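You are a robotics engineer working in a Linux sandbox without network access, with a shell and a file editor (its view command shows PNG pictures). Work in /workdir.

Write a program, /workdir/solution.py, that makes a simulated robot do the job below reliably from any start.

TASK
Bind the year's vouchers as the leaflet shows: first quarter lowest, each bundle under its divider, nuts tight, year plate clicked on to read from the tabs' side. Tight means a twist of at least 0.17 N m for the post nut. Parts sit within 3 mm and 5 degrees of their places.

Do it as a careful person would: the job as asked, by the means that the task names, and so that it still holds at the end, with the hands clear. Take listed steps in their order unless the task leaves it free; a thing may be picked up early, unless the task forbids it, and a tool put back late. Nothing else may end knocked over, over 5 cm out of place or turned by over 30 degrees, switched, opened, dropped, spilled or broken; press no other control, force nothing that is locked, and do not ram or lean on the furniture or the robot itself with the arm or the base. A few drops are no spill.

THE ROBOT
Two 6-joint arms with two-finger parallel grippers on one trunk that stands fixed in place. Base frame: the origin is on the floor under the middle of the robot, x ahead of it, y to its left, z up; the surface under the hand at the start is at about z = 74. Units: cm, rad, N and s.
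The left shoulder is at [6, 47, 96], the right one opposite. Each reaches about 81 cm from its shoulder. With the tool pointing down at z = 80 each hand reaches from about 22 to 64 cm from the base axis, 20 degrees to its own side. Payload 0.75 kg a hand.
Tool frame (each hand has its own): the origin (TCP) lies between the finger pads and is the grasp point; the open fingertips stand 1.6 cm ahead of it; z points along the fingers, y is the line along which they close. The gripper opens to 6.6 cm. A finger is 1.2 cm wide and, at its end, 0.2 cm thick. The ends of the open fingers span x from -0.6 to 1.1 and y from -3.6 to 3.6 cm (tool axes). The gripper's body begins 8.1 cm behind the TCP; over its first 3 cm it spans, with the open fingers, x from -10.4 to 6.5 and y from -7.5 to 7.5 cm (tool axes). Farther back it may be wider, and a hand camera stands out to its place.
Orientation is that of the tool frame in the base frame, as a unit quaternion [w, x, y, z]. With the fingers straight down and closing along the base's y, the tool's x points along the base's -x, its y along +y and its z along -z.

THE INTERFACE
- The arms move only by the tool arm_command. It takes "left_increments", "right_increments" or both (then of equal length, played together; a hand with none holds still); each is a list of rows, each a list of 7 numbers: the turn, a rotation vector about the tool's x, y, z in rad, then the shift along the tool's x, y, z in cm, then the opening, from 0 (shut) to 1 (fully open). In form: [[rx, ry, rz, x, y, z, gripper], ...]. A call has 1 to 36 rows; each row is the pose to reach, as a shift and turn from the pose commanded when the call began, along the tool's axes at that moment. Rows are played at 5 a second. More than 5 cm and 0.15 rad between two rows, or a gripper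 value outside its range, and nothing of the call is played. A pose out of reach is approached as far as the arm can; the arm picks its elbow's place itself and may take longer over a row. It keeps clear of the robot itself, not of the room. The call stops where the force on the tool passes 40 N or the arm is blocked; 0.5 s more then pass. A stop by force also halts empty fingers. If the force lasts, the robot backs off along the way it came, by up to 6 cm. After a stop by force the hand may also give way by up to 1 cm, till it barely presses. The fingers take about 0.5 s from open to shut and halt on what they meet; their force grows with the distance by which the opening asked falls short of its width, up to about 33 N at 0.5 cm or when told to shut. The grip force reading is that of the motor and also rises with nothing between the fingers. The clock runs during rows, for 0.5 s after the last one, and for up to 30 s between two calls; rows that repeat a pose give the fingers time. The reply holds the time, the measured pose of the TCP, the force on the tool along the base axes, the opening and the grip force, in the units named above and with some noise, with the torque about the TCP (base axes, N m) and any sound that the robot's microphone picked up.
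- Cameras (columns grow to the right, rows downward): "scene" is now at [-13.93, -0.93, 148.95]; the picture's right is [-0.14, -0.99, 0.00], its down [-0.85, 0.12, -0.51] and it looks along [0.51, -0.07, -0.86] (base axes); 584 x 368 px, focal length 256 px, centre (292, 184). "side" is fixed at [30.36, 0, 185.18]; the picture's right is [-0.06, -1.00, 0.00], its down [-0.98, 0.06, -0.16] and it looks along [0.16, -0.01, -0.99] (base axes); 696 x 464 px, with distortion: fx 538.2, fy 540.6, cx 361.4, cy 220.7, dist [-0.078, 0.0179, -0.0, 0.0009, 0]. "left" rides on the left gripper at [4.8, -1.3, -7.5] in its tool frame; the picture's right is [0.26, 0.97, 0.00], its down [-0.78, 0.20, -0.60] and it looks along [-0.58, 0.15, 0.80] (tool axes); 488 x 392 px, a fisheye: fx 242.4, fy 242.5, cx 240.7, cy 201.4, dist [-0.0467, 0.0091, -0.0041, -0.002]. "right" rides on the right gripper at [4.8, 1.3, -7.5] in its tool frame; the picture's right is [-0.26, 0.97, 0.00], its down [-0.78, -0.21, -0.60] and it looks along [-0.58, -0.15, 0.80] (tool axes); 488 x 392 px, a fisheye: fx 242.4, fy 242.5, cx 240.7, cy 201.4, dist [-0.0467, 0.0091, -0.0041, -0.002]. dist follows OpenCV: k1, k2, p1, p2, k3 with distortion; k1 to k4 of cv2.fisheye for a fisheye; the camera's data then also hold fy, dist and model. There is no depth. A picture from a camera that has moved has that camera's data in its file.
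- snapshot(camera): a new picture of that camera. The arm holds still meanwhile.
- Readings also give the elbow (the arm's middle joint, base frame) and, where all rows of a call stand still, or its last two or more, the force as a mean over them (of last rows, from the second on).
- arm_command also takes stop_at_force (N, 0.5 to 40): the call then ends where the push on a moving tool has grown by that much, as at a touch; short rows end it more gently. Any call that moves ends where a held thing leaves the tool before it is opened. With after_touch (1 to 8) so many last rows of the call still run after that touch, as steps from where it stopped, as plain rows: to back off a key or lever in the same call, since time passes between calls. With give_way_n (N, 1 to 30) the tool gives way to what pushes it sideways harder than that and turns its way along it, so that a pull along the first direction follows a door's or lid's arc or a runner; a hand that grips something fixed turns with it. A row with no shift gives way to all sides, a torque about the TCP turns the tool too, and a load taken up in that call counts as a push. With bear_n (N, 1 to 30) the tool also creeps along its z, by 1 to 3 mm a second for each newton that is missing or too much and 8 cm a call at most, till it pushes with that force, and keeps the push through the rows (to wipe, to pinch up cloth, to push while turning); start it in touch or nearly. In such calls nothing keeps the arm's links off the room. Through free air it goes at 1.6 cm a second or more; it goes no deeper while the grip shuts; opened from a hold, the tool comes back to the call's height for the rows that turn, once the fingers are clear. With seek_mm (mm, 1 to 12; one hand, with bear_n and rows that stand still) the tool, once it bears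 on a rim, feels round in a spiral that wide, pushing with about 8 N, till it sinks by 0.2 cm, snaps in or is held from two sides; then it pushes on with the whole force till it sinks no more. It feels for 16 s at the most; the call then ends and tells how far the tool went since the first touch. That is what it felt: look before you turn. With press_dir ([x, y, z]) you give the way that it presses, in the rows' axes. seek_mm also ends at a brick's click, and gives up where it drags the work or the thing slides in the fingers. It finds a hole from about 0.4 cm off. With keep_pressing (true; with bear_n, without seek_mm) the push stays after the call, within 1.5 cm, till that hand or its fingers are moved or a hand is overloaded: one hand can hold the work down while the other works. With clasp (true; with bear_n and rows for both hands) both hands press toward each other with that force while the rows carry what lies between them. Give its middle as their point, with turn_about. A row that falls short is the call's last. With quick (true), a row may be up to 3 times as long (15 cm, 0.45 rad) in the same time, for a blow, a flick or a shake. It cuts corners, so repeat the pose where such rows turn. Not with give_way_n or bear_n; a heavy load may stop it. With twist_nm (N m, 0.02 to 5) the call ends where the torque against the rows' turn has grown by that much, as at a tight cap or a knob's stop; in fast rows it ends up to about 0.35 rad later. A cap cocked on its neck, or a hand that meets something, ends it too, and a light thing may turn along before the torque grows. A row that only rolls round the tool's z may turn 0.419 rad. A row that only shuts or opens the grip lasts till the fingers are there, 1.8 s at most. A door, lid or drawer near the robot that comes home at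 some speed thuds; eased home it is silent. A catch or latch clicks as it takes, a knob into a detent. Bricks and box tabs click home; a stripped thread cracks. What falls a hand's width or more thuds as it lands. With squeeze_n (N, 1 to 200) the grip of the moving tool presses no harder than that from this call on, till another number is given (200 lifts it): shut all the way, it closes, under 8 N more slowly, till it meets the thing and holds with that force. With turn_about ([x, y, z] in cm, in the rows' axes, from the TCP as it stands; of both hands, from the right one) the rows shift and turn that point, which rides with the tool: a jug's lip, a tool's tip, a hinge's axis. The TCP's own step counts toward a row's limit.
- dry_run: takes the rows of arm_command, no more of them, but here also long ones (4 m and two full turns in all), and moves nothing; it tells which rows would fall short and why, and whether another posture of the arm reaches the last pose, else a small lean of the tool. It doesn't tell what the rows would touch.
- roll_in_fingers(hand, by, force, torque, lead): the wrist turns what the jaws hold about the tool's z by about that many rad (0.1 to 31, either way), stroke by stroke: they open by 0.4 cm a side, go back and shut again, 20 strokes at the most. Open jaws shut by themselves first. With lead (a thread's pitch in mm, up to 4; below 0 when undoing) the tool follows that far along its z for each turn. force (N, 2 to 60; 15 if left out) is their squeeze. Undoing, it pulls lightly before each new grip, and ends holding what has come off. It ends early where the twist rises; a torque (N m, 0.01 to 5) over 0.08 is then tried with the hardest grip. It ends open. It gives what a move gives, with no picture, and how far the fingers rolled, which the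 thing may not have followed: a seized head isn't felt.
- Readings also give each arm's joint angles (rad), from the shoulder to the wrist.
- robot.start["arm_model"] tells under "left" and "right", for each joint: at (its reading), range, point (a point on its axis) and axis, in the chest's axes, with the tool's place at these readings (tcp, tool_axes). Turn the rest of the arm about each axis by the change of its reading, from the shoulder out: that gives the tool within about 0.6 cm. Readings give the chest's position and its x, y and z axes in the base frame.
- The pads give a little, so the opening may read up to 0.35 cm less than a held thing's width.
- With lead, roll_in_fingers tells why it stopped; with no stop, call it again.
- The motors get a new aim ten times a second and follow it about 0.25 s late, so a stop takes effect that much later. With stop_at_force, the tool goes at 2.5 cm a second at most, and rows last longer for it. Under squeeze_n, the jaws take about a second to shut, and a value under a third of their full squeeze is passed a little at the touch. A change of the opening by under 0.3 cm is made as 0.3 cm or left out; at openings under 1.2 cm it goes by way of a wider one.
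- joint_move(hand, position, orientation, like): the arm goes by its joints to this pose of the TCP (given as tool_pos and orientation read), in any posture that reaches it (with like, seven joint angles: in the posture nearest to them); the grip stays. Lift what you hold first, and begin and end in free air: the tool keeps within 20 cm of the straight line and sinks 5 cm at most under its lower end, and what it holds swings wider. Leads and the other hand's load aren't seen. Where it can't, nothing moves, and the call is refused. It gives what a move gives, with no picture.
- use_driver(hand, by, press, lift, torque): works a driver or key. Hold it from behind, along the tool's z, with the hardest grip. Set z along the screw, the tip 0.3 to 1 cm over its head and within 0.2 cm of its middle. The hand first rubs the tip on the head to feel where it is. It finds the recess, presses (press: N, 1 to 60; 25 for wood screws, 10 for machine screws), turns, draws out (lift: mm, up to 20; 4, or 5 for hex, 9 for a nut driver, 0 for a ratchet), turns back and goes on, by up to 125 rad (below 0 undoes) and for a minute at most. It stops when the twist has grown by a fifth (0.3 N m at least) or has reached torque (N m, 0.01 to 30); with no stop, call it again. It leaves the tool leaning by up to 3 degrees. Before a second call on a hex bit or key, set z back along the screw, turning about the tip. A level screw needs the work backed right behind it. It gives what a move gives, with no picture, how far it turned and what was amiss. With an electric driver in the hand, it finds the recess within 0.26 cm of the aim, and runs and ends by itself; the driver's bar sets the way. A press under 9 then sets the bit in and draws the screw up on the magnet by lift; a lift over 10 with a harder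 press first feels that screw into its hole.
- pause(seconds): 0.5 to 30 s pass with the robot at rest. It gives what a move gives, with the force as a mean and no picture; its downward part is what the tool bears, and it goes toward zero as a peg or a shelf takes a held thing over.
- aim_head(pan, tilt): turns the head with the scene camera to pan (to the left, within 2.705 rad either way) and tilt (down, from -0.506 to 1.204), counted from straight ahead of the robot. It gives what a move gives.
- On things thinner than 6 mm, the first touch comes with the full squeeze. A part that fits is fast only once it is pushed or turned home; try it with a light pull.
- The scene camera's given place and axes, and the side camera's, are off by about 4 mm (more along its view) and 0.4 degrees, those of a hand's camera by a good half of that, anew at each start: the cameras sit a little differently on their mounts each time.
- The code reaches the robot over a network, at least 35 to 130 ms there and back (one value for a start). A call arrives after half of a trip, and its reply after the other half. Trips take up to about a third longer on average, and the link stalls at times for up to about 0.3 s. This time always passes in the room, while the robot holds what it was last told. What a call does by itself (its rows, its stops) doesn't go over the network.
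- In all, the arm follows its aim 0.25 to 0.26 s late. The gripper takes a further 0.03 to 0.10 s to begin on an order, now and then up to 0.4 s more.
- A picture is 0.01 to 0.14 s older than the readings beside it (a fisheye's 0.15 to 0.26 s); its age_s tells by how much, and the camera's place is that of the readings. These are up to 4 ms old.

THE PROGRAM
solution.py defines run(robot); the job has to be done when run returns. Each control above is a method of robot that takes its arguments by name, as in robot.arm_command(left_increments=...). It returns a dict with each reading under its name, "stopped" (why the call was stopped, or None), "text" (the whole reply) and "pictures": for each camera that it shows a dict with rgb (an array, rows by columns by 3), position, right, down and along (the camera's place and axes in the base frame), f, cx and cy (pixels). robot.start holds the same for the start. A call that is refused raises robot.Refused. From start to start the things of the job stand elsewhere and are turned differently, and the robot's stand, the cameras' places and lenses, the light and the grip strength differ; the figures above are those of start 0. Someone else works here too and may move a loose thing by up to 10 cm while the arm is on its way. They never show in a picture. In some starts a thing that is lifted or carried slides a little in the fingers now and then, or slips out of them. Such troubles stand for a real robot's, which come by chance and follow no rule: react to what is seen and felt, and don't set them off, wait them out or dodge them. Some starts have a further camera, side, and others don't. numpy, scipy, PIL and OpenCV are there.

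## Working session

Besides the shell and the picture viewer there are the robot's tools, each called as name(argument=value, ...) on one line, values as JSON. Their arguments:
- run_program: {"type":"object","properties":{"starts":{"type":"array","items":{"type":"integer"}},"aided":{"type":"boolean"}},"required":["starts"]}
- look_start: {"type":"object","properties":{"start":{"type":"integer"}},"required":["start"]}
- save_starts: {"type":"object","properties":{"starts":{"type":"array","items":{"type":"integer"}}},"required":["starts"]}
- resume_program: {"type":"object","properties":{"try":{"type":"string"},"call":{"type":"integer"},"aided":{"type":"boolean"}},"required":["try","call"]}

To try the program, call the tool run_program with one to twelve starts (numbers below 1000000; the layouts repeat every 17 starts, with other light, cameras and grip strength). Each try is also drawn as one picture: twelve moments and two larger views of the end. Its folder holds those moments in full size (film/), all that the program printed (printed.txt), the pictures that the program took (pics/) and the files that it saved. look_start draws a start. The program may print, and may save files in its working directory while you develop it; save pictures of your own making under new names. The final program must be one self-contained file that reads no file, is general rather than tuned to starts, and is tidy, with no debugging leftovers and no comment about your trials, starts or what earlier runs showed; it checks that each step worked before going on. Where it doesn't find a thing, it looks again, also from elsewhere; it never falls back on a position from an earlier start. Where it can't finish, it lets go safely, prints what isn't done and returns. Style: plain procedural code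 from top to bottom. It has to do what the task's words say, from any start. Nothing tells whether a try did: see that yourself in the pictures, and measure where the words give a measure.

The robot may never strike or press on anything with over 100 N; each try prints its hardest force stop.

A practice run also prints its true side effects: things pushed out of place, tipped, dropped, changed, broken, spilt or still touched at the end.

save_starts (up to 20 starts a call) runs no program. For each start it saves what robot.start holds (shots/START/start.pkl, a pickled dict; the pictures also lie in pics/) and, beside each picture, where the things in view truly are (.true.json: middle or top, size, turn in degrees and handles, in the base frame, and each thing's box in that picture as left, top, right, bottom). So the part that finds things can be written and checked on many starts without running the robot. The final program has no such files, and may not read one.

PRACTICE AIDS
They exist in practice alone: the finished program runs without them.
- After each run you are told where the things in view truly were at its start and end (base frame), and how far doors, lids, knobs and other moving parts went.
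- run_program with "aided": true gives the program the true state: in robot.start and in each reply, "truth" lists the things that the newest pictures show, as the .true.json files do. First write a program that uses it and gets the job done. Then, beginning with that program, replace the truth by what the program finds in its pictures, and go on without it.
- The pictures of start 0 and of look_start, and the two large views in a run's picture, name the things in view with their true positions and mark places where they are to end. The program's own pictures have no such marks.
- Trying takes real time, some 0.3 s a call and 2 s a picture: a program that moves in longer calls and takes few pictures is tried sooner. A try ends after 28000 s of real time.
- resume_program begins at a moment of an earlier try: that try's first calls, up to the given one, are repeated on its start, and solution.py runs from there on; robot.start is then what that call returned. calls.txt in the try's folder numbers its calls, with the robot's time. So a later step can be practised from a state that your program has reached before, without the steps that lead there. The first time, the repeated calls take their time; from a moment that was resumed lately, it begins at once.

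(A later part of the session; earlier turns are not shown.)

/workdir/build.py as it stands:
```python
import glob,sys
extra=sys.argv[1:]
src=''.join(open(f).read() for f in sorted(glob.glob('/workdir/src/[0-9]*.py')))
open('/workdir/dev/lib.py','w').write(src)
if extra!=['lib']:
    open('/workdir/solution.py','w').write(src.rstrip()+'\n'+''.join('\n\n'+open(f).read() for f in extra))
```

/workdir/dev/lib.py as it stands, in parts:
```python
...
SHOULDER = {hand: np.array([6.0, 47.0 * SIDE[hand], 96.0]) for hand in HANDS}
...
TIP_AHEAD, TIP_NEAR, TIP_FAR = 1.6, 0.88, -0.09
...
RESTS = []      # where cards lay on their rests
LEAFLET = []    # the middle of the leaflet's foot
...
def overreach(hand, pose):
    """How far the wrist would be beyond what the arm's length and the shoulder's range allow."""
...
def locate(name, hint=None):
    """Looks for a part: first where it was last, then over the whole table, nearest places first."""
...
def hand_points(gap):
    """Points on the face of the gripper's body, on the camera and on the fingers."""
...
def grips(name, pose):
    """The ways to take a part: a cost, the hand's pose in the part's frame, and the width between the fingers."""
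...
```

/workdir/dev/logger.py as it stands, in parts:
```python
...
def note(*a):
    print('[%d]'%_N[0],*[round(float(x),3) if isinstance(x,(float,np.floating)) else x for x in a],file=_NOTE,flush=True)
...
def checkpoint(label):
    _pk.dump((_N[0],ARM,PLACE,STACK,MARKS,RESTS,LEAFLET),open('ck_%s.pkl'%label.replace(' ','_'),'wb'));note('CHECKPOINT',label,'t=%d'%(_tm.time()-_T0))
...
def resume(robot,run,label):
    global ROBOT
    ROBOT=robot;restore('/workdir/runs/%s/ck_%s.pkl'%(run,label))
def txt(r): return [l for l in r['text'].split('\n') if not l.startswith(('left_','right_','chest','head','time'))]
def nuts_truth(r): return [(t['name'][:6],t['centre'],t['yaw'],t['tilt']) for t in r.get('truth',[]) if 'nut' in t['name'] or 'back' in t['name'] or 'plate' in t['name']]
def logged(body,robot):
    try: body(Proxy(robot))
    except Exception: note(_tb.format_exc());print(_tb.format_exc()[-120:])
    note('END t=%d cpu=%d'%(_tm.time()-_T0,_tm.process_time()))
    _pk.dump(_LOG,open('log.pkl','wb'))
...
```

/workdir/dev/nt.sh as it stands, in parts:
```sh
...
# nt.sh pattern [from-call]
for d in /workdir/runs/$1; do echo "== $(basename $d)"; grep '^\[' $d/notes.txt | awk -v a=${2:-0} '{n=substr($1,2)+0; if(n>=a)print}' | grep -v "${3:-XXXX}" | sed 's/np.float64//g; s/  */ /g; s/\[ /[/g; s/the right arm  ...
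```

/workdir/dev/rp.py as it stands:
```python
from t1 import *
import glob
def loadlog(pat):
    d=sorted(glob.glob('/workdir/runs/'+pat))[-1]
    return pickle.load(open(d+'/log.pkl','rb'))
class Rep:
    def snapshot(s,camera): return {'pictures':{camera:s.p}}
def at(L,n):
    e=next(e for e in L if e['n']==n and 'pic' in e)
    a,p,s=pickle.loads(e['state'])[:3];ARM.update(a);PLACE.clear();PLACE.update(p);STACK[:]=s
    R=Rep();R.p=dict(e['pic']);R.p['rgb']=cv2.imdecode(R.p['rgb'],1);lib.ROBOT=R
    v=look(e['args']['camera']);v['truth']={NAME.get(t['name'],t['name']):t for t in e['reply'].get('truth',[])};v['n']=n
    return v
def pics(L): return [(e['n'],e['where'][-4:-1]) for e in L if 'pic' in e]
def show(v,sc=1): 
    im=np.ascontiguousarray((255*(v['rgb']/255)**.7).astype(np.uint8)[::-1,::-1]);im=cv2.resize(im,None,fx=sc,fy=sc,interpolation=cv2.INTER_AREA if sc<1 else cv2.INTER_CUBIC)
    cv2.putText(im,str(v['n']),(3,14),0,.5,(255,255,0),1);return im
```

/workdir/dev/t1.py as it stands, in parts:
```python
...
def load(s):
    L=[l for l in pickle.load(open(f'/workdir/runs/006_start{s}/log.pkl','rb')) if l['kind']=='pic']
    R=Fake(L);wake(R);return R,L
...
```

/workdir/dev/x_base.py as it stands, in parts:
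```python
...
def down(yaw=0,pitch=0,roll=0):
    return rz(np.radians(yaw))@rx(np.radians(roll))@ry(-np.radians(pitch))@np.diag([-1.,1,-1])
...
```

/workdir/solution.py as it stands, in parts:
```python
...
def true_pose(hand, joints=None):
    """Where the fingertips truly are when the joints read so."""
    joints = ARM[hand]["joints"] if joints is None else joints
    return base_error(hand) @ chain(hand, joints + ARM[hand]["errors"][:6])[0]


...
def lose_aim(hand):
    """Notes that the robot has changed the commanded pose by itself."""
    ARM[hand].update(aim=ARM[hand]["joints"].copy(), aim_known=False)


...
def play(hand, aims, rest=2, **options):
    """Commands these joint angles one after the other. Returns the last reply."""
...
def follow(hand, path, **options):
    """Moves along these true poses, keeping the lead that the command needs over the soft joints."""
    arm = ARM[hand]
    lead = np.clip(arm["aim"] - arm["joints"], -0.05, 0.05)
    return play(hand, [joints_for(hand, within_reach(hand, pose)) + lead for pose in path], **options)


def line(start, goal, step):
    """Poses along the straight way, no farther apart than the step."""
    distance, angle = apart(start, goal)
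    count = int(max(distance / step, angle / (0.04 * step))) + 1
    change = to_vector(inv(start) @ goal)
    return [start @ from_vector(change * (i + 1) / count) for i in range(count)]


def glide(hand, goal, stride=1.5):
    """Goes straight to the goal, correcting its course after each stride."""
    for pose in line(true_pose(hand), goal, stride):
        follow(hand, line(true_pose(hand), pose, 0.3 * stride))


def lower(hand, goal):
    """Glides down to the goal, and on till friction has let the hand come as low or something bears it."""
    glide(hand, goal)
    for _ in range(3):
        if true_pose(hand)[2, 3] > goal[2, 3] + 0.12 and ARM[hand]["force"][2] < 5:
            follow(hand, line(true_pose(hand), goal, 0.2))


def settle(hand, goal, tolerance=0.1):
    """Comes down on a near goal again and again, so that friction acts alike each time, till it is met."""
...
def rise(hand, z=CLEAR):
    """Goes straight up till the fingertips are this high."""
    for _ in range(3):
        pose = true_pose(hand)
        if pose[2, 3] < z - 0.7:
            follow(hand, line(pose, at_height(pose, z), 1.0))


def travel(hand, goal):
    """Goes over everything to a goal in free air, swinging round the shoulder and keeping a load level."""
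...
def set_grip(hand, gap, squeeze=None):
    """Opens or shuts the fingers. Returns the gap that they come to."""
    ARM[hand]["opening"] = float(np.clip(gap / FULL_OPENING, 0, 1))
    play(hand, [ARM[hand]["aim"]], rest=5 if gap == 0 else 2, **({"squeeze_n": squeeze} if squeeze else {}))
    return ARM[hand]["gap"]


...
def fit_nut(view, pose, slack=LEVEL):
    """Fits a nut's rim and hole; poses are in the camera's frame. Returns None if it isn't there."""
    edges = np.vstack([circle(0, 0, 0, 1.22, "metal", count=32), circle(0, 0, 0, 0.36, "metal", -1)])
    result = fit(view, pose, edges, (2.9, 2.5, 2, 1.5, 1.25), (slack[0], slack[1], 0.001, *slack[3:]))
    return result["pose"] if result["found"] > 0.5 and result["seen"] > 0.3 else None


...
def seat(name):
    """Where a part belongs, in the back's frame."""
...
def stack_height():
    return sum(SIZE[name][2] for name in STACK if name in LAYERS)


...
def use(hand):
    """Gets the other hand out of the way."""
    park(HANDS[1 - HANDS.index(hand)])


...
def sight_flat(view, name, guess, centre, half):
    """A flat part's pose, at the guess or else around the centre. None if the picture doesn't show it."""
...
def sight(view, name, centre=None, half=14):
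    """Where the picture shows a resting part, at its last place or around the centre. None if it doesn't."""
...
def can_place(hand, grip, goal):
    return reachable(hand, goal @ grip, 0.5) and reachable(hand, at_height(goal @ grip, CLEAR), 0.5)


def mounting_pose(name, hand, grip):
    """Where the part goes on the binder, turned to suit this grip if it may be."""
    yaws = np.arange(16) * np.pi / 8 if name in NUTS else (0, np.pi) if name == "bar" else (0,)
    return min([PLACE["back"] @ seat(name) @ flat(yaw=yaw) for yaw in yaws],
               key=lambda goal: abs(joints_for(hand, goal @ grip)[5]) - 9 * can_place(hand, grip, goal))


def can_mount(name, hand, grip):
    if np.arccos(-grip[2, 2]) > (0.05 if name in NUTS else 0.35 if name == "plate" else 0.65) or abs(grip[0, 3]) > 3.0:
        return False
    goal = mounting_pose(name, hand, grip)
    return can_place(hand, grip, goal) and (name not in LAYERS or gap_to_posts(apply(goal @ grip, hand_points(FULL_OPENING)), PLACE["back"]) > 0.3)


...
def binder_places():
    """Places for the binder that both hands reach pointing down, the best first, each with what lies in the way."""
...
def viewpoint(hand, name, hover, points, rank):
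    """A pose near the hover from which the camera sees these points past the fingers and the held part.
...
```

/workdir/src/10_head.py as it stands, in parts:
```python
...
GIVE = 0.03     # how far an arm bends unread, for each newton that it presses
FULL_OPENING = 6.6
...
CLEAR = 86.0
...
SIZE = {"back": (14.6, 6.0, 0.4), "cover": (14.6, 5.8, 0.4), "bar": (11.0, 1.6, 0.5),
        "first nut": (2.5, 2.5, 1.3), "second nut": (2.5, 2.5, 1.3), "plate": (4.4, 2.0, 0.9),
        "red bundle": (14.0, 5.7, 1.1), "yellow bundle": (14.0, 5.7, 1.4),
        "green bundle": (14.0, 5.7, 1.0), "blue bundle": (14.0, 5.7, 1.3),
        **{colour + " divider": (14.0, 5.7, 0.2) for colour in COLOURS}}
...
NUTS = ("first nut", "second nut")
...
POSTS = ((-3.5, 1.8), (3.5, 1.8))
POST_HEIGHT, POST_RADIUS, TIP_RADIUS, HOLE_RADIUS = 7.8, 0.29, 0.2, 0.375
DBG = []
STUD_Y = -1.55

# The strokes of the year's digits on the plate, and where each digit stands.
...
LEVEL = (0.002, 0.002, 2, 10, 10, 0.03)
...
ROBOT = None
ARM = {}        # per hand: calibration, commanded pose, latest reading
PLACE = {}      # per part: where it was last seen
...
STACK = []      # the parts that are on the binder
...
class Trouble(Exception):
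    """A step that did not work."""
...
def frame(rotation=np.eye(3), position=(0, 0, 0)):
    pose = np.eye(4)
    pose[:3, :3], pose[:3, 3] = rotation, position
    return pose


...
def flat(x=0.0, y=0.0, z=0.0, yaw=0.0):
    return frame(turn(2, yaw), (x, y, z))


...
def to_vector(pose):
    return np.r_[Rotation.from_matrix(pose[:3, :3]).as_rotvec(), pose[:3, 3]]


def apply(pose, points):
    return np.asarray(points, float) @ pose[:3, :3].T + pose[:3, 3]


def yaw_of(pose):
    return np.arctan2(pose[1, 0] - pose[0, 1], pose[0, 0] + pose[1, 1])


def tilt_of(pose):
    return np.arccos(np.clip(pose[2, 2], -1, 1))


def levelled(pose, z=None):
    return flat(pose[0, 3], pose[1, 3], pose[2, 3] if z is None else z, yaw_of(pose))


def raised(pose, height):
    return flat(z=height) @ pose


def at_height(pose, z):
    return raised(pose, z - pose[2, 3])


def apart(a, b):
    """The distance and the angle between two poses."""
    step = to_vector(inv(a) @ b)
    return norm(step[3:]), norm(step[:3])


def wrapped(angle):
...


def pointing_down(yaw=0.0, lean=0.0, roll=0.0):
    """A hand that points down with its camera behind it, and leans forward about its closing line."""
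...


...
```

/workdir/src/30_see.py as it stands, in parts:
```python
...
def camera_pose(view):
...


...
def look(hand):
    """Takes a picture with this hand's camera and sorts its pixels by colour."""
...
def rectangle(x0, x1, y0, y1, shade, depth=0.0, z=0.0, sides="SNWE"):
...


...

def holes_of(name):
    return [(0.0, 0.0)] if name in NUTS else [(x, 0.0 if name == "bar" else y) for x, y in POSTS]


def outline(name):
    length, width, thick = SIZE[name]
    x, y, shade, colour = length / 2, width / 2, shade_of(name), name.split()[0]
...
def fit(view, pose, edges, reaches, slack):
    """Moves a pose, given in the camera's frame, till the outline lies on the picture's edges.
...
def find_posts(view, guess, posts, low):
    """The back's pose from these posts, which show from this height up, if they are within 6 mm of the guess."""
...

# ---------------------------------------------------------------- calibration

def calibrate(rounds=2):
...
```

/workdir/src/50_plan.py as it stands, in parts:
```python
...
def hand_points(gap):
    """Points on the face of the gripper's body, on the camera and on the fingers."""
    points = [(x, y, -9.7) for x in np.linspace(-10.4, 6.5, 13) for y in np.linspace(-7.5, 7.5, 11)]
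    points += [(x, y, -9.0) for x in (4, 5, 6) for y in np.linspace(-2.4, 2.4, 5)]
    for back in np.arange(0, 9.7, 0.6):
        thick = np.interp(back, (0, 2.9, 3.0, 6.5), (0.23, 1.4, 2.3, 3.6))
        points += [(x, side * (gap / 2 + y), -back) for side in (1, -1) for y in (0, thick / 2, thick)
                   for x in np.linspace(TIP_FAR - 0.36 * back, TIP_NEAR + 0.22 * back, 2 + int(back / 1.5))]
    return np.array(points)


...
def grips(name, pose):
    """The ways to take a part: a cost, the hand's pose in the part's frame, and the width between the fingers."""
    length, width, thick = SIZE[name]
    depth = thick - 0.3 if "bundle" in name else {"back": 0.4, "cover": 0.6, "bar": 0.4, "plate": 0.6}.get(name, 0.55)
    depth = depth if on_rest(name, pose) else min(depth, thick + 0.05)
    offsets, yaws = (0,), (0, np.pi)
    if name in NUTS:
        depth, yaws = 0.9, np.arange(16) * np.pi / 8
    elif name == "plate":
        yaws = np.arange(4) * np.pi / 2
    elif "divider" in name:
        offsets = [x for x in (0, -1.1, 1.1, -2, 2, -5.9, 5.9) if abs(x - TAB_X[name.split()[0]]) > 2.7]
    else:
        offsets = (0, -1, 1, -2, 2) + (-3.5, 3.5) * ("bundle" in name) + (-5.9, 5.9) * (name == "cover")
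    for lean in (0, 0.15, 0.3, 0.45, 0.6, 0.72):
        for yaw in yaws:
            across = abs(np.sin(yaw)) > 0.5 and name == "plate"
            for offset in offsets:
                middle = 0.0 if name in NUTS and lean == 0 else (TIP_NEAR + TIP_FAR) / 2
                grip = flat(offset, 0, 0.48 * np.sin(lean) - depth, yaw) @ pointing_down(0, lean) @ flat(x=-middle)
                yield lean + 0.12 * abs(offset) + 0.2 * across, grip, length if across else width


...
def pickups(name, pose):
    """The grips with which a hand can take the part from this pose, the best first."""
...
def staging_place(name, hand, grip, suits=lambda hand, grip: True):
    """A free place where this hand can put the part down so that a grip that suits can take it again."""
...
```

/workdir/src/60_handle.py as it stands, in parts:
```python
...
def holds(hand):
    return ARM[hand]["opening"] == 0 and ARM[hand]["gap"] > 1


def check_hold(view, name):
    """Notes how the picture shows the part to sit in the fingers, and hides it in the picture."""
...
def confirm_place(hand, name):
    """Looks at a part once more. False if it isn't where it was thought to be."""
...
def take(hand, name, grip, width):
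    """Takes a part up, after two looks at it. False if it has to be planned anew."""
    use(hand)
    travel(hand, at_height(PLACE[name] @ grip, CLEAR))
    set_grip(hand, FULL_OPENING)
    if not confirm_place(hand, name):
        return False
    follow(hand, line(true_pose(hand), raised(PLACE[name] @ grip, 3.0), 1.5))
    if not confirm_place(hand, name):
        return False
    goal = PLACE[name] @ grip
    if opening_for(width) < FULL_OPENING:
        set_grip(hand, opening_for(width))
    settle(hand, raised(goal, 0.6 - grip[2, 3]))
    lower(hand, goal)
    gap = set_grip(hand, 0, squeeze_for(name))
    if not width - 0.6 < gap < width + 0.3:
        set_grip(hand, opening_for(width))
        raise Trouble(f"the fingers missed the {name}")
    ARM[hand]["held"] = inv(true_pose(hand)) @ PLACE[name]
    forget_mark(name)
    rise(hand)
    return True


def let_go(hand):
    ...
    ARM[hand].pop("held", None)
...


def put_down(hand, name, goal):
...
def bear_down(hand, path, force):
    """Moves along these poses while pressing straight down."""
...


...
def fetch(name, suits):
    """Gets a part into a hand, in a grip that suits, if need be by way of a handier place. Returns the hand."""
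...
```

```bash
cd /workdir; python3 - <<'E'
p='src/10_head.py';s=open(p).read()
s=s.replace("STUD_Y = -1.55\n","STUD_Y, STUD_HEIGHT = -1.55, 0.5\nPITCH, TIGHT = 0.1, 0.17\n")
open(p,'w').write(s)

p='src/30_see.py';s=open(p).read()
s=s.replace('''def holes_of(name):
    return [(0.0, 0.0)] if name in NUTS else [(x, 0.0 if name == "bar" else y) for x, y in POSTS]
''','''def holes_of(name):
    """Where a part has its holes; for the plate, the ends of its socket."""
    if name in NUTS or name == "plate":
        return [(0.0, 0.0)] if name in NUTS else [(-1.0, 0.0), (1.0, 0.0)]
    return [(x, 0.0 if name == "bar" else y) for x, y in POSTS]
''')
s=s.replace('''# ---------------------------------------------------------------- calibration
''','''def find_stud(view, guess):
    """The cover's pose from its stud and its rim, if they are near the guess."""
    stud = rectangle(-1, 1, STUD_Y - 0.35, STUD_Y + 0.35, "metal", STUD_HEIGHT, STUD_HEIGHT)
    result = fit(view, inv(camera_pose(view)) @ guess, outline("cover")[32:], (10, 6, 4, 3, 2.5, 1.5, 1.25), LEVEL)
    stud = fit(view, result["pose"], np.vstack([stud] * 3), (2.5, 1.5, 1.25), (0.001, 0.001, 0.002, 0.1, 0.1, 0.02))
    DBG[:] = [result["found"], result["seen"], stud["found"], stud["seen"], *(10 * to_vector(inv(result["pose"]) @ stud["pose"])[3:])]
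    return levelled(camera_pose(view) @ result["pose"]) if result["found"] > 0.6 and result["seen"] > 0.35 and stud["found"] > 0.5 else None


# ---------------------------------------------------------------- calibration
''')
open(p,'w').write(s)

p='src/60_handle.py';s=open(p).read()
s=s.replace('''    return ARM[hand]["opening"] == 0 and ARM[hand]["gap"] > 1
''','''    return "held" in ARM[hand] and abs(ARM[hand]["gap"] - ARM[hand]["held gap"]) < 0.4
''')
s=s.replace('''    ARM[hand]["held"] = inv(true_pose(hand)) @ PLACE[name]
''','''    ARM[hand].update({"held": inv(true_pose(hand)) @ PLACE[name], "held gap": gap})
''')
open(p,'w').write(s)
E
cat > src/70_mount.py <<'E'

# ---------------------------------------------------------------- putting a part on the binder

def set_out_binder(name):
    """Moves the binder's back to where both hands reach it pointing down."""
    goal, blockers = binder_places()[0]
    hand = fetch("back", lambda hand, grip: can_place(hand, grip, goal))
    put_down(hand, "back", goal)
    if not confirm_place(hand, "back"):
        raise Trouble("the binder is not where it was put")


def pegs_for(name):
    """The tips of the posts, or the ends of the stud, that a part goes over, in the back's frame."""
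    if name == "plate":
        return np.array([(x, STUD_Y, seat("cover")[2, 3] + STUD_HEIGHT) for x, _ in holes_of(name)])
    return np.array([(*post, POST_HEIGHT) for post in ([POSTS[NUTS.index(name)]] if name in NUTS else POSTS)])


def hover_over_pegs(hand, name):
    """The hand's pose with the held part just over its pegs."""
    goal = mounting_pose(name, hand, inv(ARM[hand]["held"]))
    return at_height(goal, PLACE["back"][2, 3] + pegs_for(name)[0, 2] + SIZE[name][2] + 0.3) @ inv(ARM[hand]["held"])


def holes_from_pegs(hand, name):
    """How far the held part's holes lie beside their pegs, and how deep the pegs reach into them."""
    holes = apply(inv(PLACE["back"]) @ true_pose(hand) @ ARM[hand]["held"], [(*hole, -SIZE[name][2]) for hole in holes_of(name)])
    offsets = holes[:, None] - pegs_for(name)
    return norm(offsets[..., :2], axis=2).min(1).max(), -offsets[..., 2].max() - GIVE * max(ARM[hand]["force"][2], 0)


def find_pegs(view, name):
    """The back's pose, measured on the pegs for this part. None if the picture doesn't show them."""
    if name != "plate":
        return find_posts(view, levelled(PLACE["back"]), pegs_for(name)[:, :2], stack_height())
    cover = find_stud(view, PLACE["back"] @ seat("cover"))
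    return None if cover is None else cover @ inv(seat("cover"))


def aim_at_pegs(hand, name, rank):
    """Measures the pegs and the held part in one picture, and brings the part just over the pegs."""
    points = [(x, y, z) for x, y, top in pegs_for(name) for z in np.linspace(min(max(stack_height(), 3), top - 0.5), top, 4)]
    for rank in range(rank, rank + 4):
        travel(hand, viewpoint(hand, name, hover_over_pegs(hand, name), apply(PLACE["back"], points), rank))
        view = look(hand)
        check_hold(view, name)
        back = find_pegs(view, name)
        note('pegs', name, rank, np.array(DBG), None if back is None else to_vector(inv(PLACE['back']) @ back)[2:] * [57, 10, 10, 10])
        if back is not None:
            PLACE["back"] = back
            break
        if (back := sight(view, "back")) is not None:
            PLACE["back"] = back
    else:
        raise Trouble(f"the place for the {name} can't be made out")
    follow(hand, line(true_pose(hand), raised(hover_over_pegs(hand, name), 2), 1.5))
    for _ in range(3):
        settle(hand, hover_over_pegs(hand, name), 0.07)
        slip, twist = check_hold(look(hand), name)
        note('hover', slip, twist, holes_from_pegs(hand, name)[0])
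        if holes_from_pegs(hand, name)[0] < 0.11 and twist < 0.03:
            return


def goes_over_posts(hand, name):
    """Feels down from the hover. True if the holes sink well below the tips, without a push."""
    steps, enough = ((0.8, 0.3), 0.3) if name in NUTS else ((1.3, 0.6), 0.55)
    for step in steps:
        follow(hand, line(true_pose(hand), raised(true_pose(hand), -step), 0.4))
        slip, twist = check_hold(look(hand), name)
        depth = holes_from_pegs(hand, name)[1]
        note('in', slip, twist, ARM[hand]['force'], depth)
        if depth > enough or ARM[hand]["force"][2] > 8 or slip + 3 * twist > 0.25:
            break
    return depth > enough


def thread(name):
    """Fetches a layer or a nut and gets it over the tips of its posts. Returns the hand that holds it."""
    hand = fetch(name, lambda hand, grip: can_mount(name, hand, grip))
    for attempt in range(5):
        aim_at_pegs(hand, name, attempt % 3)
        if goes_over_posts(hand, name):
            return hand
        rise(hand)
    raise Trouble(f"the {name} does not go over the posts")


def is_seated(view, name):
    """Whether the picture shows the layer in its place on the binder, whose place is then noted anew."""
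    goal = PLACE["back"] @ seat(name)
    pose = sight_flat(view, name, goal, goal[:2, 3], 4)
    note('seated', name, None if pose is None else to_vector(inv(goal) @ pose) * [57, 57, 57, 10, 10, 10])
    if pose is None or tilt_of(pose) > 0.05 or abs(pose[2, 3] - goal[2, 3]) > 0.35 or apart(goal, pose)[0] > 2.5:
        return False
    if name != "bar":
        PLACE["back"] = levelled(pose @ inv(seat(name)), PLACE["back"][2, 3])
    return name == "bar" or apart(goal, pose)[1] < 0.4


def add_layer(name):
    """Lowers a layer over the posts and lets it go on the stack."""
    hand = thread(name)
    arm = ARM[hand]
    end = mounting_pose(name, hand, inv(arm["held"])) @ inv(arm["held"])
    lower(hand, at_height(end, max(end[2, 3], PLACE["back"][2, 3] + stack_height() + 0.15)))
    note('down', arm['force'], to_vector(inv(end) @ true_pose(hand)) * [57, 57, 57, 10, 10, 10])
    let_go(hand)
    set_grip(hand, FULL_OPENING)
    if not is_seated(look(hand), name):
        raise Trouble(f"the {name} is not seen on the stack")
E
cat > src/75_finish.py <<'E'


def roll(hand, angle, step, **options):
    """Turns the wrist about the tool's axis. Returns how far it went, and the twist that it is left with."""
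    arm, count = ARM[hand], int(abs(angle) / step) + 1
    before = arm["joints"][5]
    reply = play(hand, [arm["aim"] + np.eye(6)[5] * angle * (i + 1) / count for i in range(count)], **options)
    if "bear_n" in options:
        lose_aim(hand)
    return arm["joints"][5] - before, reply[hand + "_torque"][2], reply["stopped"]


def nut_on_post(view, name):
    """How far the picture shows the nut to stand over the bar, or None if it isn't on its post."""
    goal = PLACE["back"] @ seat(name)
    for height in (0.3, 0.0, 0.65):
        pose = fit_nut(view, inv(camera_pose(view)) @ levelled(PLACE[name], goal[2, 3] + height), (0.002, 0.002, 0.001, 1, 1, 0.5))
        if pose is not None:
            pose = levelled(camera_pose(view) @ pose)
            if norm((pose - goal)[:2, 3]) < 0.8 and -0.4 < pose[2, 3] - goal[2, 3] < 1.0:
                PLACE[name], PLACE["back"] = pose, flat(*(pose - goal)[:2, 3]) @ PLACE["back"]
                return pose[2, 3] - goal[2, 3]
    return None


def grip_nut(hand, name, wrist):
    """Lifts the fingers off the nut, turns the wrist back to this angle, looks, and grips the nut anew."""
    bar = PLACE["back"][2, 3] + stack_height()
    set_grip(hand, 4.6)
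    ARM[hand].pop("held", None)
    follow(hand, line(true_pose(hand), at_height(true_pose(hand), bar + 2.7), 1.0))
    roll(hand, wrist - ARM[hand]["joints"][5], 0.4)
    height = nut_on_post(look(hand), name)
    if height is None:
        raise Trouble(f"the {name} is not seen on its post")
    goal = flat(*PLACE[name][:2, 3], bar + max(0.55, height + 0.35), yaw_of(true_pose(hand) @ pointing_down())) @ pointing_down() @ flat(x=-0.08)
    glide(hand, raised(goal, 0.7))
    lower(hand, goal)
    for _ in range(2):
        if abs((inv(goal) @ true_pose(hand))[0, 3]) > 0.2:
            follow(hand, line(true_pose(hand), goal, 0.3))
    note('grip', height, to_vector(inv(goal) @ true_pose(hand))[3:] * 10)
    if abs(set_grip(hand, 0, 200) - SIZE[name][0]) > 0.4:
        raise Trouble(f"the fingers missed the {name}")
    return height


def tighten(hand, name):
    """Runs a nut down its post, pressing so that the binder can't turn along, till it is down and tight."""
    snug = False
    for _ in range(16):
        height = grip_nut(hand, name, -2.7)
        if not snug:
            turned, twist, snug = roll(hand, 5.4, 0.4, bear_n=9, twist_nm=0.14)
            note('fast', turned, twist, bool(snug), ARM[hand]['force'], true_pose(hand)[2, 3] - PLACE['back'][2, 3] - stack_height())
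            continue
        twists = [0.0]
        while len(twists) < 9 and min(twists[-2:]) < 1.9 * TIGHT and twists[-1] < 2.5 * TIGHT:
            twists.append(roll(hand, 0.4, 0.1, rest=3, bear_n=18)[1])
        note('slow', np.array(twists), ARM[hand]['force'], true_pose(hand)[2, 3] - PLACE['back'][2, 3] - stack_height())
        if len(twists) < 9:
            set_grip(hand, 4.6)
            rise(hand)
            return
        snug = twists[-1] > 0.14
    raise Trouble(f"the {name} does not come tight")


def add_nut(name):
    hand = thread(name)
    PLACE[name] = levelled(true_pose(hand) @ ARM[hand]["held"])
    tighten(hand, name)


def add_plate(name):
    hand = fetch(name, lambda hand, grip: can_mount(name, hand, grip))
    checkpoint('plateheld')
    aim_at_pegs(hand, name, 0)
    checkpoint('platehover')
    set_grip(hand, 0, 200)
    for step in (0.5, 0.3):
        follow(hand, line(true_pose(hand), raised(true_pose(hand), -step), 0.2))
        note('in', check_hold(look(hand), name), ARM[hand]['force'], holes_from_pegs(hand, name))
        if ARM[hand]['force'][2] > 6:
            break
    for force in (10, 20, 30):
        reply = bear_down(hand, [true_pose(hand)] * 8, force)
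        note('press', force, txt(reply), ARM[hand]['force'], holes_from_pegs(hand, name), nuts_truth(ROBOT.snapshot(camera=hand)))
        if 'click' in reply['text']:
            break
    let_go(hand)
    look(hand)
E
cat > dev/exp10.py <<'E'
def body(robot):
    resume(robot,'016_start9','bar')
    for name in NUTS:
        add_nut(name);STACK.append(name);checkpoint(name)
    add_plate('plate');STACK.append('plate');checkpoint('plate')
    hand='right';name=NUTS[0];use(hand);PLACE[name]=PLACE['back']@seat(name)
    travel(hand,flat(*PLACE[name][:2,3],CLEAR)@pointing_down())
    for k in range(2):
        grip_nut(hand,name,-2.7)
        for j in range(12):
            arm=ARM[hand];r=play(hand,[arm['aim']+np.eye(6)[5]*0.1*(i+1) for i in range(4)],rest=3,bear_n=25);lose_aim(hand)
            note(r['right_torque'][2],arm['force'][2],[l for l in txt(r) if 'allow' not in l],[t[1:3] for t in nuts_truth(robot.snapshot(camera=hand)) if t[1][0]<35])
            if 'crack' in r['text'] or abs(wrapped(np.radians(TRUTH['back']['yaw']-91)))>0.3: return
def run(robot): logged(body,robot)
E
python3 build.py dev/logger.py dev/exp10.py; python3 -m pyflakes solution.py 2>/dev/null | head
```

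```text
(no output)
```

resume_program(try="016_start9", call=533, aided=true)

```text
start 9: the program ran to its end; ended at 1387 s after 131 calls; force stops 0; side effects: none; picture: runs/020_start9/film.png
truly, at the start (base frame, cm): binder back middle [42.2, -10.1, 78.1], turned 169.0 degrees; red voucher bundle middle [45.6, -44.3, 74.5], turned -3.0 degrees; first quarter divider middle [45.5, 14.0, 75.3], turned 168.0 degrees; yellow voucher bundle middle [59.9, -18.0, 74.7], turned 1.0 degrees; second quarter divider middle [64.6, 7.4, 75.3], turned -179.0 degrees; green voucher bundle middle [62.4, -45.6, 74.5], turned -165.0 degrees; third quarter divider middle [43.4, 4.0, 75.3], turned 168.0 degrees; blue voucher bundle middle [42.5, -32.2, 74.6], turned -1.0 degrees; fourth quarter divider middle [47.7, 24.0, 75.3], turned 168.0 degrees; binder cover middle [64.4, 16.8, 75.6], turned -179.0 degrees; clamp bar middle [64.3, 24.0, 75.4], turned -179.0 degrees; post nut middle [77.1, -45.7, 74.6], turned 158.0 degrees; post nut middle [57.0, -26.0, 74.6], turned -161.0 degrees; year plate middle [66.6, -55.8, 74.4], turned -160.0 degrees; long card rest middle [45.4, 13.5, 74.6], turned -102.0 degrees; short card rest middle [64.5, 13.8, 74.6], turned -89.0 degrees
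truly, at the end (base frame, cm): binder back middle [28.6, -1.4, 78.1], turned 84.0 degrees; red voucher bundle middle [28.6, -1.4, 75.0], turned 84.0 degrees; first quarter divider middle [29.2, -1.5, 75.7], turned 84.0 degrees; yellow voucher bundle middle [28.6, -1.5, 76.5], turned 84.0 degrees; second quarter divider middle [29.1, -1.5, 77.3], turned 84.0 degrees; green voucher bundle middle [28.5, -1.5, 77.9], turned 84.0 degrees; third quarter divider middle [29.1, -1.6, 78.5], turned 84.0 degrees; blue voucher bundle middle [28.5, -1.5, 79.2], turned 84.0 degrees; fourth quarter divider middle [29.1, -1.5, 79.9], turned 84.0 degrees; binder cover middle [28.6, -1.4, 80.5], turned 84.0 degrees; clamp bar middle [26.8, -1.2, 80.7], turned 84.0 degrees; post nut middle [77.1, -45.7, 74.6], turned 158.0 degrees; post nut middle [26.4, -4.7, 81.6], turned 79.0 degrees; year plate middle [66.6, -55.8, 74.4], turned -160.0 degrees; long card rest middle [45.4, 13.5, 74.6], turned -102.0 degrees
, line 1420, in fetch
    raise Trouble(f"the {name} can't be taken")
<run_path>.Trouble: the second nut can't be taken
```

```bash
cd /workdir; sed 's/np.float64//g; s/  */ /g; s/\[ /[/g' runs/020_start9/notes.txt | cut -c1-220 | head -90
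```

```text
[550] take right first nut lean 0.00 off 0.0 True 2.4 [57.28 -26.08 75.29 0. 0. ]
[552] pegs first nut 0 [0.43 0.43 0.72 1. ] [0. -1.45 1.02 0.06]
[559] hover 0.053 0.018 0.07
[561] in 0.04 0.018 [0. -0.1 1.2] 0.283
[563] in 0.043 0.028 [-0.7 -1.6 4.4] 0.531
[572] grip 0.676 [-1.89 0.53 -2. ]
[574] fast 5.393 0.03 False [-1.9 -7.1 14.1] 1.026
[581] grip 0.607 [0.27 -0.32 -0.73]
[583] fast 5.402 -0.01 False [-2.6 -7.3 14.4] 0.794
[591] grip 0.55 [-0.56 0.07 0.84]
[593] fast 5.393 0.03 False [-2. -3.1 11.9] 0.606
[602] grip 0.458 [-0.76 0.24 -2.58]
[604] fast 5.388 0.03 False [-2.4 -5.2 11.9] 0.799
[612] grip 0.34 [-0.55 0.09 0.34]
[614] fast 5.401 0.0 False [-2. -7. 14.] 0.275
[622] grip 0.302 [-1.01 0.29 -0.95]
[624] fast 5.392 0.02 False [-3.1 -6. 12. ] 0.597
[633] grip 0.17 [-1.51 -0.39 1.16]
[635] fast 5.393 0.04 False [-2.8 -7.9 13.2] 0.277
[643] grip 0.105 [-1.12 1.29 0.84]
[645] STOPPED arm_command stopped in row 6 (right hand): the torque grew by the amount asked; the commanded pose is now the measured one
[645] fast 1.321 -0.22 True [-1.9 -1.3 1.7] 0.165
[653] grip 0.115 [-1.28 0.36 2.46]
[661] slow [0. 0.11 0.13 0.15 0.11 0.24 0.21 0.68] [-1.6 -4.1 18.8] -0.485
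[664] CHECKPOINT first nut t=605
[664] Traceback (most recent call last):
 File "solution.py", line 1699, in logged
 try: body(Proxy(robot))
 ~~~~^^^^^^^^^^^^^^
 File "solution.py", line 1721, in body
 add_nut(name);STACK.append(name);checkpoint(name)
 ~~~~~~~^^^^^^
 File "solution.py", line 1602, in add_nut
 hand = thread(name)
 File "solution.py", line 1501, in thread
 hand = fetch(name, lambda hand, grip: can_mount(name, hand, grip))
 File "solution.py", line 1420, in fetch
 raise Trouble(f"the {name} can't be taken")
<run_path>.Trouble: the second nut can't be taken

[664] END t=605 cpu=2
```

```bash
cd /workdir/dev; python3 lg.py 020_start9 643 662 | cut -c1-170 | sed 's/arm_comm//; s/  */ /g'; cat > r3.py <<'E'
from rp import *
L=loadlog('020_start9');v=at(L,643)
ck=pickle.load(open('/workdir/runs/020_start9/ck_first_nut.pkl','rb'));ARM.update(ck[1]);PLACE.update(ck[2]);STACK[:]=ck[3];RESTS[:]=ck[5];LEAFLET[:]=ck[6]
n='second nut';P=PLACE[n];print(P[:3,3],norm(P[:2,3]-SHOULDER['right'][:2]),LEAFLET,ARM['right']['errors'])
for cost,grip,w in grips(n,P):
    if abs(yaw_of(grip@pointing_down()))<.1: print(round(np.arccos(-grip[2,2]),2),overreach('right',P@grip),overreach('right',raised(P@grip,3.5)))
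for lean in (0.3,.45,.6,.75,.9,1.0): 
    pr=levelled(P)@pointing_down(0,lean)@flat(x=-TIP_NEAR);print(lean,overreach('right',pr),overreach('right',raised(pr,2)),apply(pr,hand_points(0))[:,2].min())
E
python3 r3.py
```

```text
643 r grip_nut/lower/follow 4 [-0.05 -0.05 0.34 0.7 ] t1349/460 [26.15 -5.47 82.94] F [-1.4 -2.8 1.4] Tz -0.01 gap 4.58 0.0 
644 r tighten/grip_nut/set_grip 6 [-0. 0. 0. 0.] {'squeeze_n': 200} t1351/469 [26.09 -5.51 82.9 ] F [-1.7 -2.7 -0.1] Tz 0.02 gap 2.38 33.2 
645 r add_nut/tighten/roll 16 [-0. 0. 0. 0.] {'bear_n': 9, 'twist_nm': 0.14} t1353/481 [26.23 -5.39 82.64] F [-1.9 -1.3 1.7] Tz -0.22 gap 2.31 32.6 stopped i
646 r tighten/grip_nut/set_grip 3 [0. 0. 0. 0.7] t1354/485 [26.23 -5.39 82.65] F [-0.1 -0.7 -0.5] Tz 0.0 gap 4.62 0.1 
647 r tighten/grip_nut/follow 5 [ 0.02 0.04 -2.52 0.7 ] t1356/486 [26.06 -5.7 84.17] F [ 0.3 1. -2.7] Tz -0.01 gap 4.62 0.0 
648 r tighten/grip_nut/roll 6 [ 0. -0. -0. 0.7] t1358/487 [26.08 -5.62 84.35] F [ 1.8 2.3 -1.7] Tz -0.03 gap 4.62 0.1 
650 r grip_nut/glide/follow 4 [ 0.29 -0.09 0.62 0.7 ] t1360/488 [26.31 -5.1 84.28] F [ 1.8 2.7 -0.7] Tz -0.03 gap 4.62 0.0 
651 r lower/glide/follow 5 [-0.23 0.19 1.26 0.7 ] t1361/489 [26.41 -5.09 83.88] F [0.2 0. 2. ] Tz -0.08 gap 4.62 0.1 
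652 r grip_nut/lower/follow 7 [-0.32 0.14 0.85 0.7 ] t1363/490 [26.18 -5.68 82.88] F [-0.8 -3. 1. ] Tz 0.0 gap 4.62 0.1 
653 r tighten/grip_nut/follow 4 [ 0.22 -0.19 -0.15 0.7 ] t1364/491 [26.17 -5.49 82.78] F [-0.6 -1.2 -0.1] Tz -0.01 gap 4.62 0.0 
654 r tighten/grip_nut/set_grip 6 [ 0. -0. 0. 0.] {'squeeze_n': 200} t1366/497 [26.16 -5.47 82.77] F [-1.6 -2.6 2.6] Tz 0.0 gap 2.38 33.3 
655 r add_nut/tighten/roll 8 [ 0. -0. 0. 0.] {'bear_n': 18} t1369/508 [26.42 -5.36 82.52] F [-2.8 -6.6 20.3] Tz 0.11 gap 2.31 33.0 
656 r add_nut/tighten/roll 8 [-0. 0. 0. 0.] {'bear_n': 18} t1371/520 [26.43 -5.4 82.51] F [-3.2 -8.3 17.6] Tz 0.13 gap 2.31 32.9 
657 r add_nut/tighten/roll 8 [-0. 0. -0. 0.] {'bear_n': 18} t1373/533 [26.43 -5.44 82.53] F [-4.2 -8.2 17. ] Tz 0.15 gap 2.31 32.6 
658 r add_nut/tighten/roll 8 [-0. 0. 0. 0.] {'bear_n': 18} t1375/545 [26.39 -5.46 82.5 ] F [-4. -8.6 18.8] Tz 0.11 gap 2.31 33.0 
659 r add_nut/tighten/roll 8 [ 0. -0. -0. 0.] {'bear_n': 18} t1377/557 [26.31 -5.4 82.11] F [-4.1 -9.3 18.9] Tz 0.24 gap 2.33 33.1 
660 r add_nut/tighten/roll 8 [-0. -0. -0. 0.] {'bear_n': 18} t1380/573 [26.29 -5.43 81.98] F [ -3.9 -10.3 17.9] Tz 0.21 gap 2.35 32.9 
661 r add_nut/tighten/roll 8 [-0. -0. 0. 0.] {'bear_n': 18} t1382/591 [26.63 -5.02 81.98] F [-1.6 -4.1 18.8] Tz 0.68 gap 2.42 33.0 
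662 r add_nut/tighten/set_grip 3 [-0. -0. -0. 0.7] t1383/600 [26.58 -5. 82. ] F [ 0.5 -0.9 0.1] Tz -0.01 gap 4.58 0.1 Traceback (most recent call last):
  File "/workdir/dev/r3.py", line 2, in <module>
    L=loadlog('020_start9');v=at(L,643)
                              ~~^^^^^^^
  File "/workdir/dev/rp.py", line 9, in at
    e=next(e for e in L if e['n']==n and 'pic' in e)
StopIteration
```

```bash
cd /workdir/dev; sed -i 's/^L=loadlog.*$//' r3.py; python3 r3.py; cat r2.py; python3 - <<'E'
import glob,pickle
for d in sorted(glob.glob('/workdir/runs/0*/log.pkl')):
    try:
        L=pickle.load(open(d,'rb'));print(d[14:26],max(max(e['reply'].get('left_grasp_force',0),e['reply'].get('right_grasp_force',0)) for e in L),end='; ')
    except Exception as e: pass
E
```

```text
[ 77.24 -45.8   75.3 ] 71.25164966188578 [np.float64(76.5), np.float64(-14.5)] [-0.   -0.   -0.    0.   -0.01  0.06  0.    0.   -0.   -0.04 -0.07 -0.09]
0.0 11.585614661961408 11.444601243036857
0.15 8.77309571336427 8.605637200764413
0.3 5.7213272679027085 5.410663618716704
0.45 2.923596652259917 2.340470816769468
0.6 0.49566256377895 -0.30287991876814147
0.72 -1.0938394288358353 -2.085746168892662
0.3 6.0198975430689075 5.848365153058289 75.29973815646348
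0.45 3.161472602589164 2.8231296564247614 75.29973815646348
0.6 0.647340316962655 0.2025991416623043 75.29973815646348
0.75 -1.3933784137090655 -1.9790467659037745 75.29973815646348
0.9 -2.821789986873526 -3.586792000218516 75.29973815646348
1.0 -3.3613019183896142 -4.271059851605237 75.29973815646348
from r1 import *
for s in range(17):
    setup(s);t0=time.time()
    RESTS[:]=[r for r in RESTS if apart(levelled(r,0),levelled(PLACE['bar'],0))[0]>1]
    pl=binder_places();goal=pl[0][0];out=[]
    def d(x): return '%s l%.2f o%.1f'%(x[0][0],np.arccos(-x[1][2,2]),x[1][0,3])
    for n in ['back']+LAYERS+list(NUTS)+['plate']:
        suits=(lambda h,g:can_place(h,g,goal)) if n=='back' else (lambda h,g:can_mount(n,h,g))
        for k in range(4):
            o=pickups(n,PLACE[n]);o2=[x for x in o if suits(*x[:2])]
            if o2:
                if np.arccos(-o2[0][1][2,2])>.46: out.append(n+':'+d(o2[0]))
                break
            st=next(((x,g) for x in o[:3] if (g:=staging_place(n,x[0],x[1],suits)) is not None),None)
            if st: out.append(n+':stage '+d(st[0])+'>%.0f,%.0f'%tuple(st[1][:2,3]));PLACE[n]=st[1];continue
            dr=drags(n,suits)
            if not dr: out.append(n+':STUCK');break
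            out.append(n+':drag %s %.1f'%(dr[0][0][0],norm(dr[0][3][:2,3])));PLACE[n]=dr[0][3]@PLACE[n]
        else: out.append(n+':LOOP')
        if n=='back': PLACE[n]=goal
        else: STACK.append(n)
    print(s,goal[:2,3],round(yaw_of(goal),2),pl[0][1],'%.0fs|'%(time.time()-t0),' | '.join(out).replace(' bundle','B').replace(' divider','D'))
007_start12/ 0.2; 007_start2/l 0.2; 007_start9/l 0.3; 008_start2/l 0.2; 009_start2/l 0.2; 010_start2/l 0.2; 011_start2/l 33.3; 011_start9/l 33.2; 012_start2/l 20.1; 013_start16/ 22.7; 013_start2/l 23.1; 013_start9/l 23.3; 014_start16/ 23.4; 014_start2/l 23.6; 014_start9/l 25.5; 016_start9/l 23.7; 017_start9/l 22.3; 018_start9/l 33.3; 019_start9/l 33.3; 020_start9/l 33.5; 
```

```bash
cd /workdir; ls runs/020_start9/film/ | head -20; python3 - <<'E'
import cv2,numpy as np
a=cv2.imread('start0/pics/000_side.png');b=cv2.imread('start0/pics/000_scene.png')
import glob
f=sorted(glob.glob('runs/020_start9/film/*'));c=cv2.imread(f[6]);print(c.shape)
h=560
r=lambda i:cv2.resize(i,None,fx=h/i.shape[0],fy=h/i.shape[0])[:h]
cv2.imwrite('pics/a.png',np.hstack([r(a[150:464,100:600]),r(c)]))
E
```

```text
00_1073s.png
01_1073s.png
02_1131s.png
03_1131s.png
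04_1191s.png
05_1191s.png
06_1255s.png
07_1255s.png
08_1323s.png
09_1323s.png
10_1387s.png
11_1387s.png
(400, 640, 3)
```

View /workdir/pics/a.png

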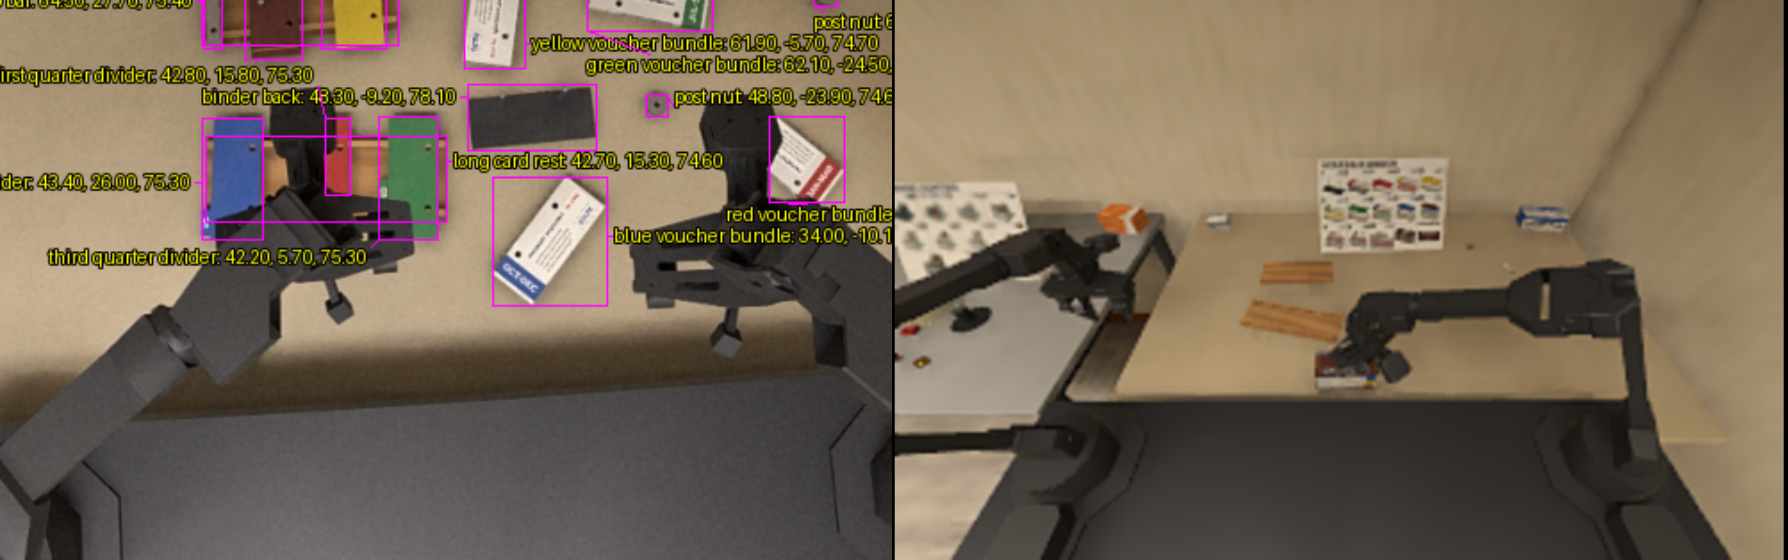

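```bash
cd /workdir; python3 - <<'E'
p='src/50_plan.py';s=open(p).read()
s=s.replace('''    points = [(x, y, -9.7) for x in np.linspace(-10.4, 6.5, 13) for y in np.linspace(-7.5, 7.5, 11)]
''','''    points = [(x, y, -9.7) for x in np.linspace(-10.4, 6.5, 13) for y in np.linspace(-7.5, 7.5, 11) if abs(x) < 5 or abs(y) < 5]
''')
open(p,'w').write(s)
E
cat > dev/exp11.py <<'E'
def body(robot):
    resume(robot,'020_start9','first_nut')
    locate('back')
    name=NUTS[1];hand=thread(name);arm=ARM[hand]
    PLACE[name] = levelled(true_pose(hand) @ ARM[hand]["held"])
    h=lambda:true_pose(hand)[2, 3] - PLACE['back'][2, 3] - stack_height()
    for _ in range(10):
        grip_nut(hand,name,-2.7)
        turned,twist,snug=roll(hand,5.4,0.4,bear_n=4,twist_nm=0.12);note('fast',turned,twist,bool(snug),arm['force'],h())
        if snug: break
    checkpoint('snug')
    for press in (0,3,6,10):
        grip_nut(hand,name,-2.0);robot.snapshot(camera=hand);y0=TRUTH['back']['yaw']
        for j in range(12):
            t=roll(hand,0.3,0.1,rest=3,**({'bear_n':press} if press else {}))[1]
            r=robot.snapshot(camera=hand);note(press,t,arm['force'],h(),arm['gap'],[t[1:3] for t in nuts_truth(r) if t[1][0]<35 and t[1][1]>-3.5])
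            if abs(TRUTH['back']['yaw']-y0)>4 or h()<-0.15 or t>0.45: break
        PLACE['back']=PLACE['back']@seat(name)@flat(yaw=np.radians(TRUTH['back']['yaw']-y0))@inv(seat(name))
    set_grip(hand,4.6);rise(hand);STACK.append(name);locate('back');checkpoint(name)
    add_plate('plate');STACK.append('plate');checkpoint('plate')
def run(robot): logged(body,robot)
E
python3 build.py dev/logger.py dev/exp11.py; cd dev; cat >> r3.py <<'E'
o=pickups(n,P);print(len(o),[staging_place(n,x[0],x[1],lambda h,g:can_mount(n,h,g))[:3,3] for x in o[:1]])
E
python3 r3.py | tail -1
```

```text
1 [array([ 56. , -42. ,  75.3])]
```

```bash
cd /workdir; sed -i 's/depth, yaws = 0.9, np.arange(16) \* np.pi \/ 8/depth, yaws = 0.9, np.arange(36) * np.pi \/ 18/' src/50_plan.py; python3 build.py dev/logger.py dev/exp11.py; cd dev; python3 r3.py | tail -1
```

```text
3 [array([ 56. , -42. ,  75.3])]
```

resume_program(try="020_start9", call=664, aided=true)

```text
start 9: the program ran to its end; ended at 1619 s after 104 calls; force stops 0; side effects: none; picture: runs/021_start9/film.png
truly, at the start (base frame, cm): binder back middle [42.2, -10.1, 78.1], turned 169.0 degrees; red voucher bundle middle [45.6, -44.3, 74.5], turned -3.0 degrees; first quarter divider middle [45.5, 14.0, 75.3], turned 168.0 degrees; yellow voucher bundle middle [59.9, -18.0, 74.7], turned 1.0 degrees; second quarter divider middle [64.6, 7.4, 75.3], turned -179.0 degrees; green voucher bundle middle [62.4, -45.6, 74.5], turned -165.0 degrees; third quarter divider middle [43.4, 4.0, 75.3], turned 168.0 degrees; blue voucher bundle middle [42.5, -32.2, 74.6], turned -1.0 degrees; fourth quarter divider middle [47.7, 24.0, 75.3], turned 168.0 degrees; binder cover middle [64.4, 16.8, 75.6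], turned -179.0 degrees; clamp bar middle [64.3, 24.0, 75.4], turned -179.0 degrees; post nut middle [77.1, -45.7, 74.6], turned 158.0 degrees; post nut middle [57.0, -26.0, 74.6], turned -161.0 degrees; year plate middle [66.6, -55.8, 74.4], turned -160.0 degrees; long card rest middle [45.4, 13.5, 74.6], turned -102.0 degrees; short card rest middle [64.5, 13.8, 74.6], turned -89.0 degrees
truly, at the end (base frame, cm): binder back middle [28.6, -1.4, 78.1], turned 84.0 degrees; red voucher bundle middle [28.6, -1.4, 75.0], turned 84.0 degrees; first quarter divider middle [29.2, -1.5, 75.7], turned 84.0 degrees; yellow voucher bundle middle [28.6, -1.5, 76.5], turned 84.0 degrees; second quarter divider middle [29.1, -1.5, 77.3], turned 84.0 degrees; green voucher bundle middle [28.5, -1.5, 77.9], turned 84.0 degrees; third quarter divider middle [29.1, -1.6, 78.5], turned 84.0 degrees; blue voucher bundle middle [28.5, -1.5, 79.2], turned 84.0 degrees; binder cover middle [28.6, -1.4, 80.5], turned 84.0 degrees; clamp bar middle [26.8, -1.2, 80.7], turned 84.0 degrees; post nut middle [77.1, -45.7, 74.6], turned 158.0 degrees; post nut middle [26.4, -4.7, 81.6], turned 79.0 degrees; year plate middle [66.6, -55.8, 74.4], turned -160.0 degrees; spare posts box middle [90.0, 45.0, 76.0], turned -82.0 degrees; coin wrappers box middle [90.0, 80.0, 77.5], turned -98.0 degrees; short card rest middle [64.8, 13.7, 74.6], turned -89.0 degrees
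74, in locate
    raise Trouble(f"the {name} is nowhere to be seen")
<run_path>.Trouble: the back is nowhere to be seen
```

```bash
cd /workdir; sed 's/np.float64//g; s/  */ /g; s/\[ /[/g' runs/021_start9/notes.txt | cut -c1-330 | head -90
```

```text
[768] locate TROUBLE the back is nowhere to be seen
[768] Traceback (most recent call last):
 File "solution.py", line 1699, in logged
 try: body(Proxy(robot))
 ~~~~^^^^^^^^^^^^^^
 File "solution.py", line 1720, in body
 locate('back')
 ~~~~~~^^^^^^^^
 File "solution.py", line 1708, in g
 try: r=f(*a,**k)
 ~^^^^^^^^
 File "solution.py", line 1074, in locate
 raise Trouble(f"the {name} is nowhere to be seen")
<run_path>.Trouble: the back is nowhere to be seen

[768] END t=686 cpu=3
```

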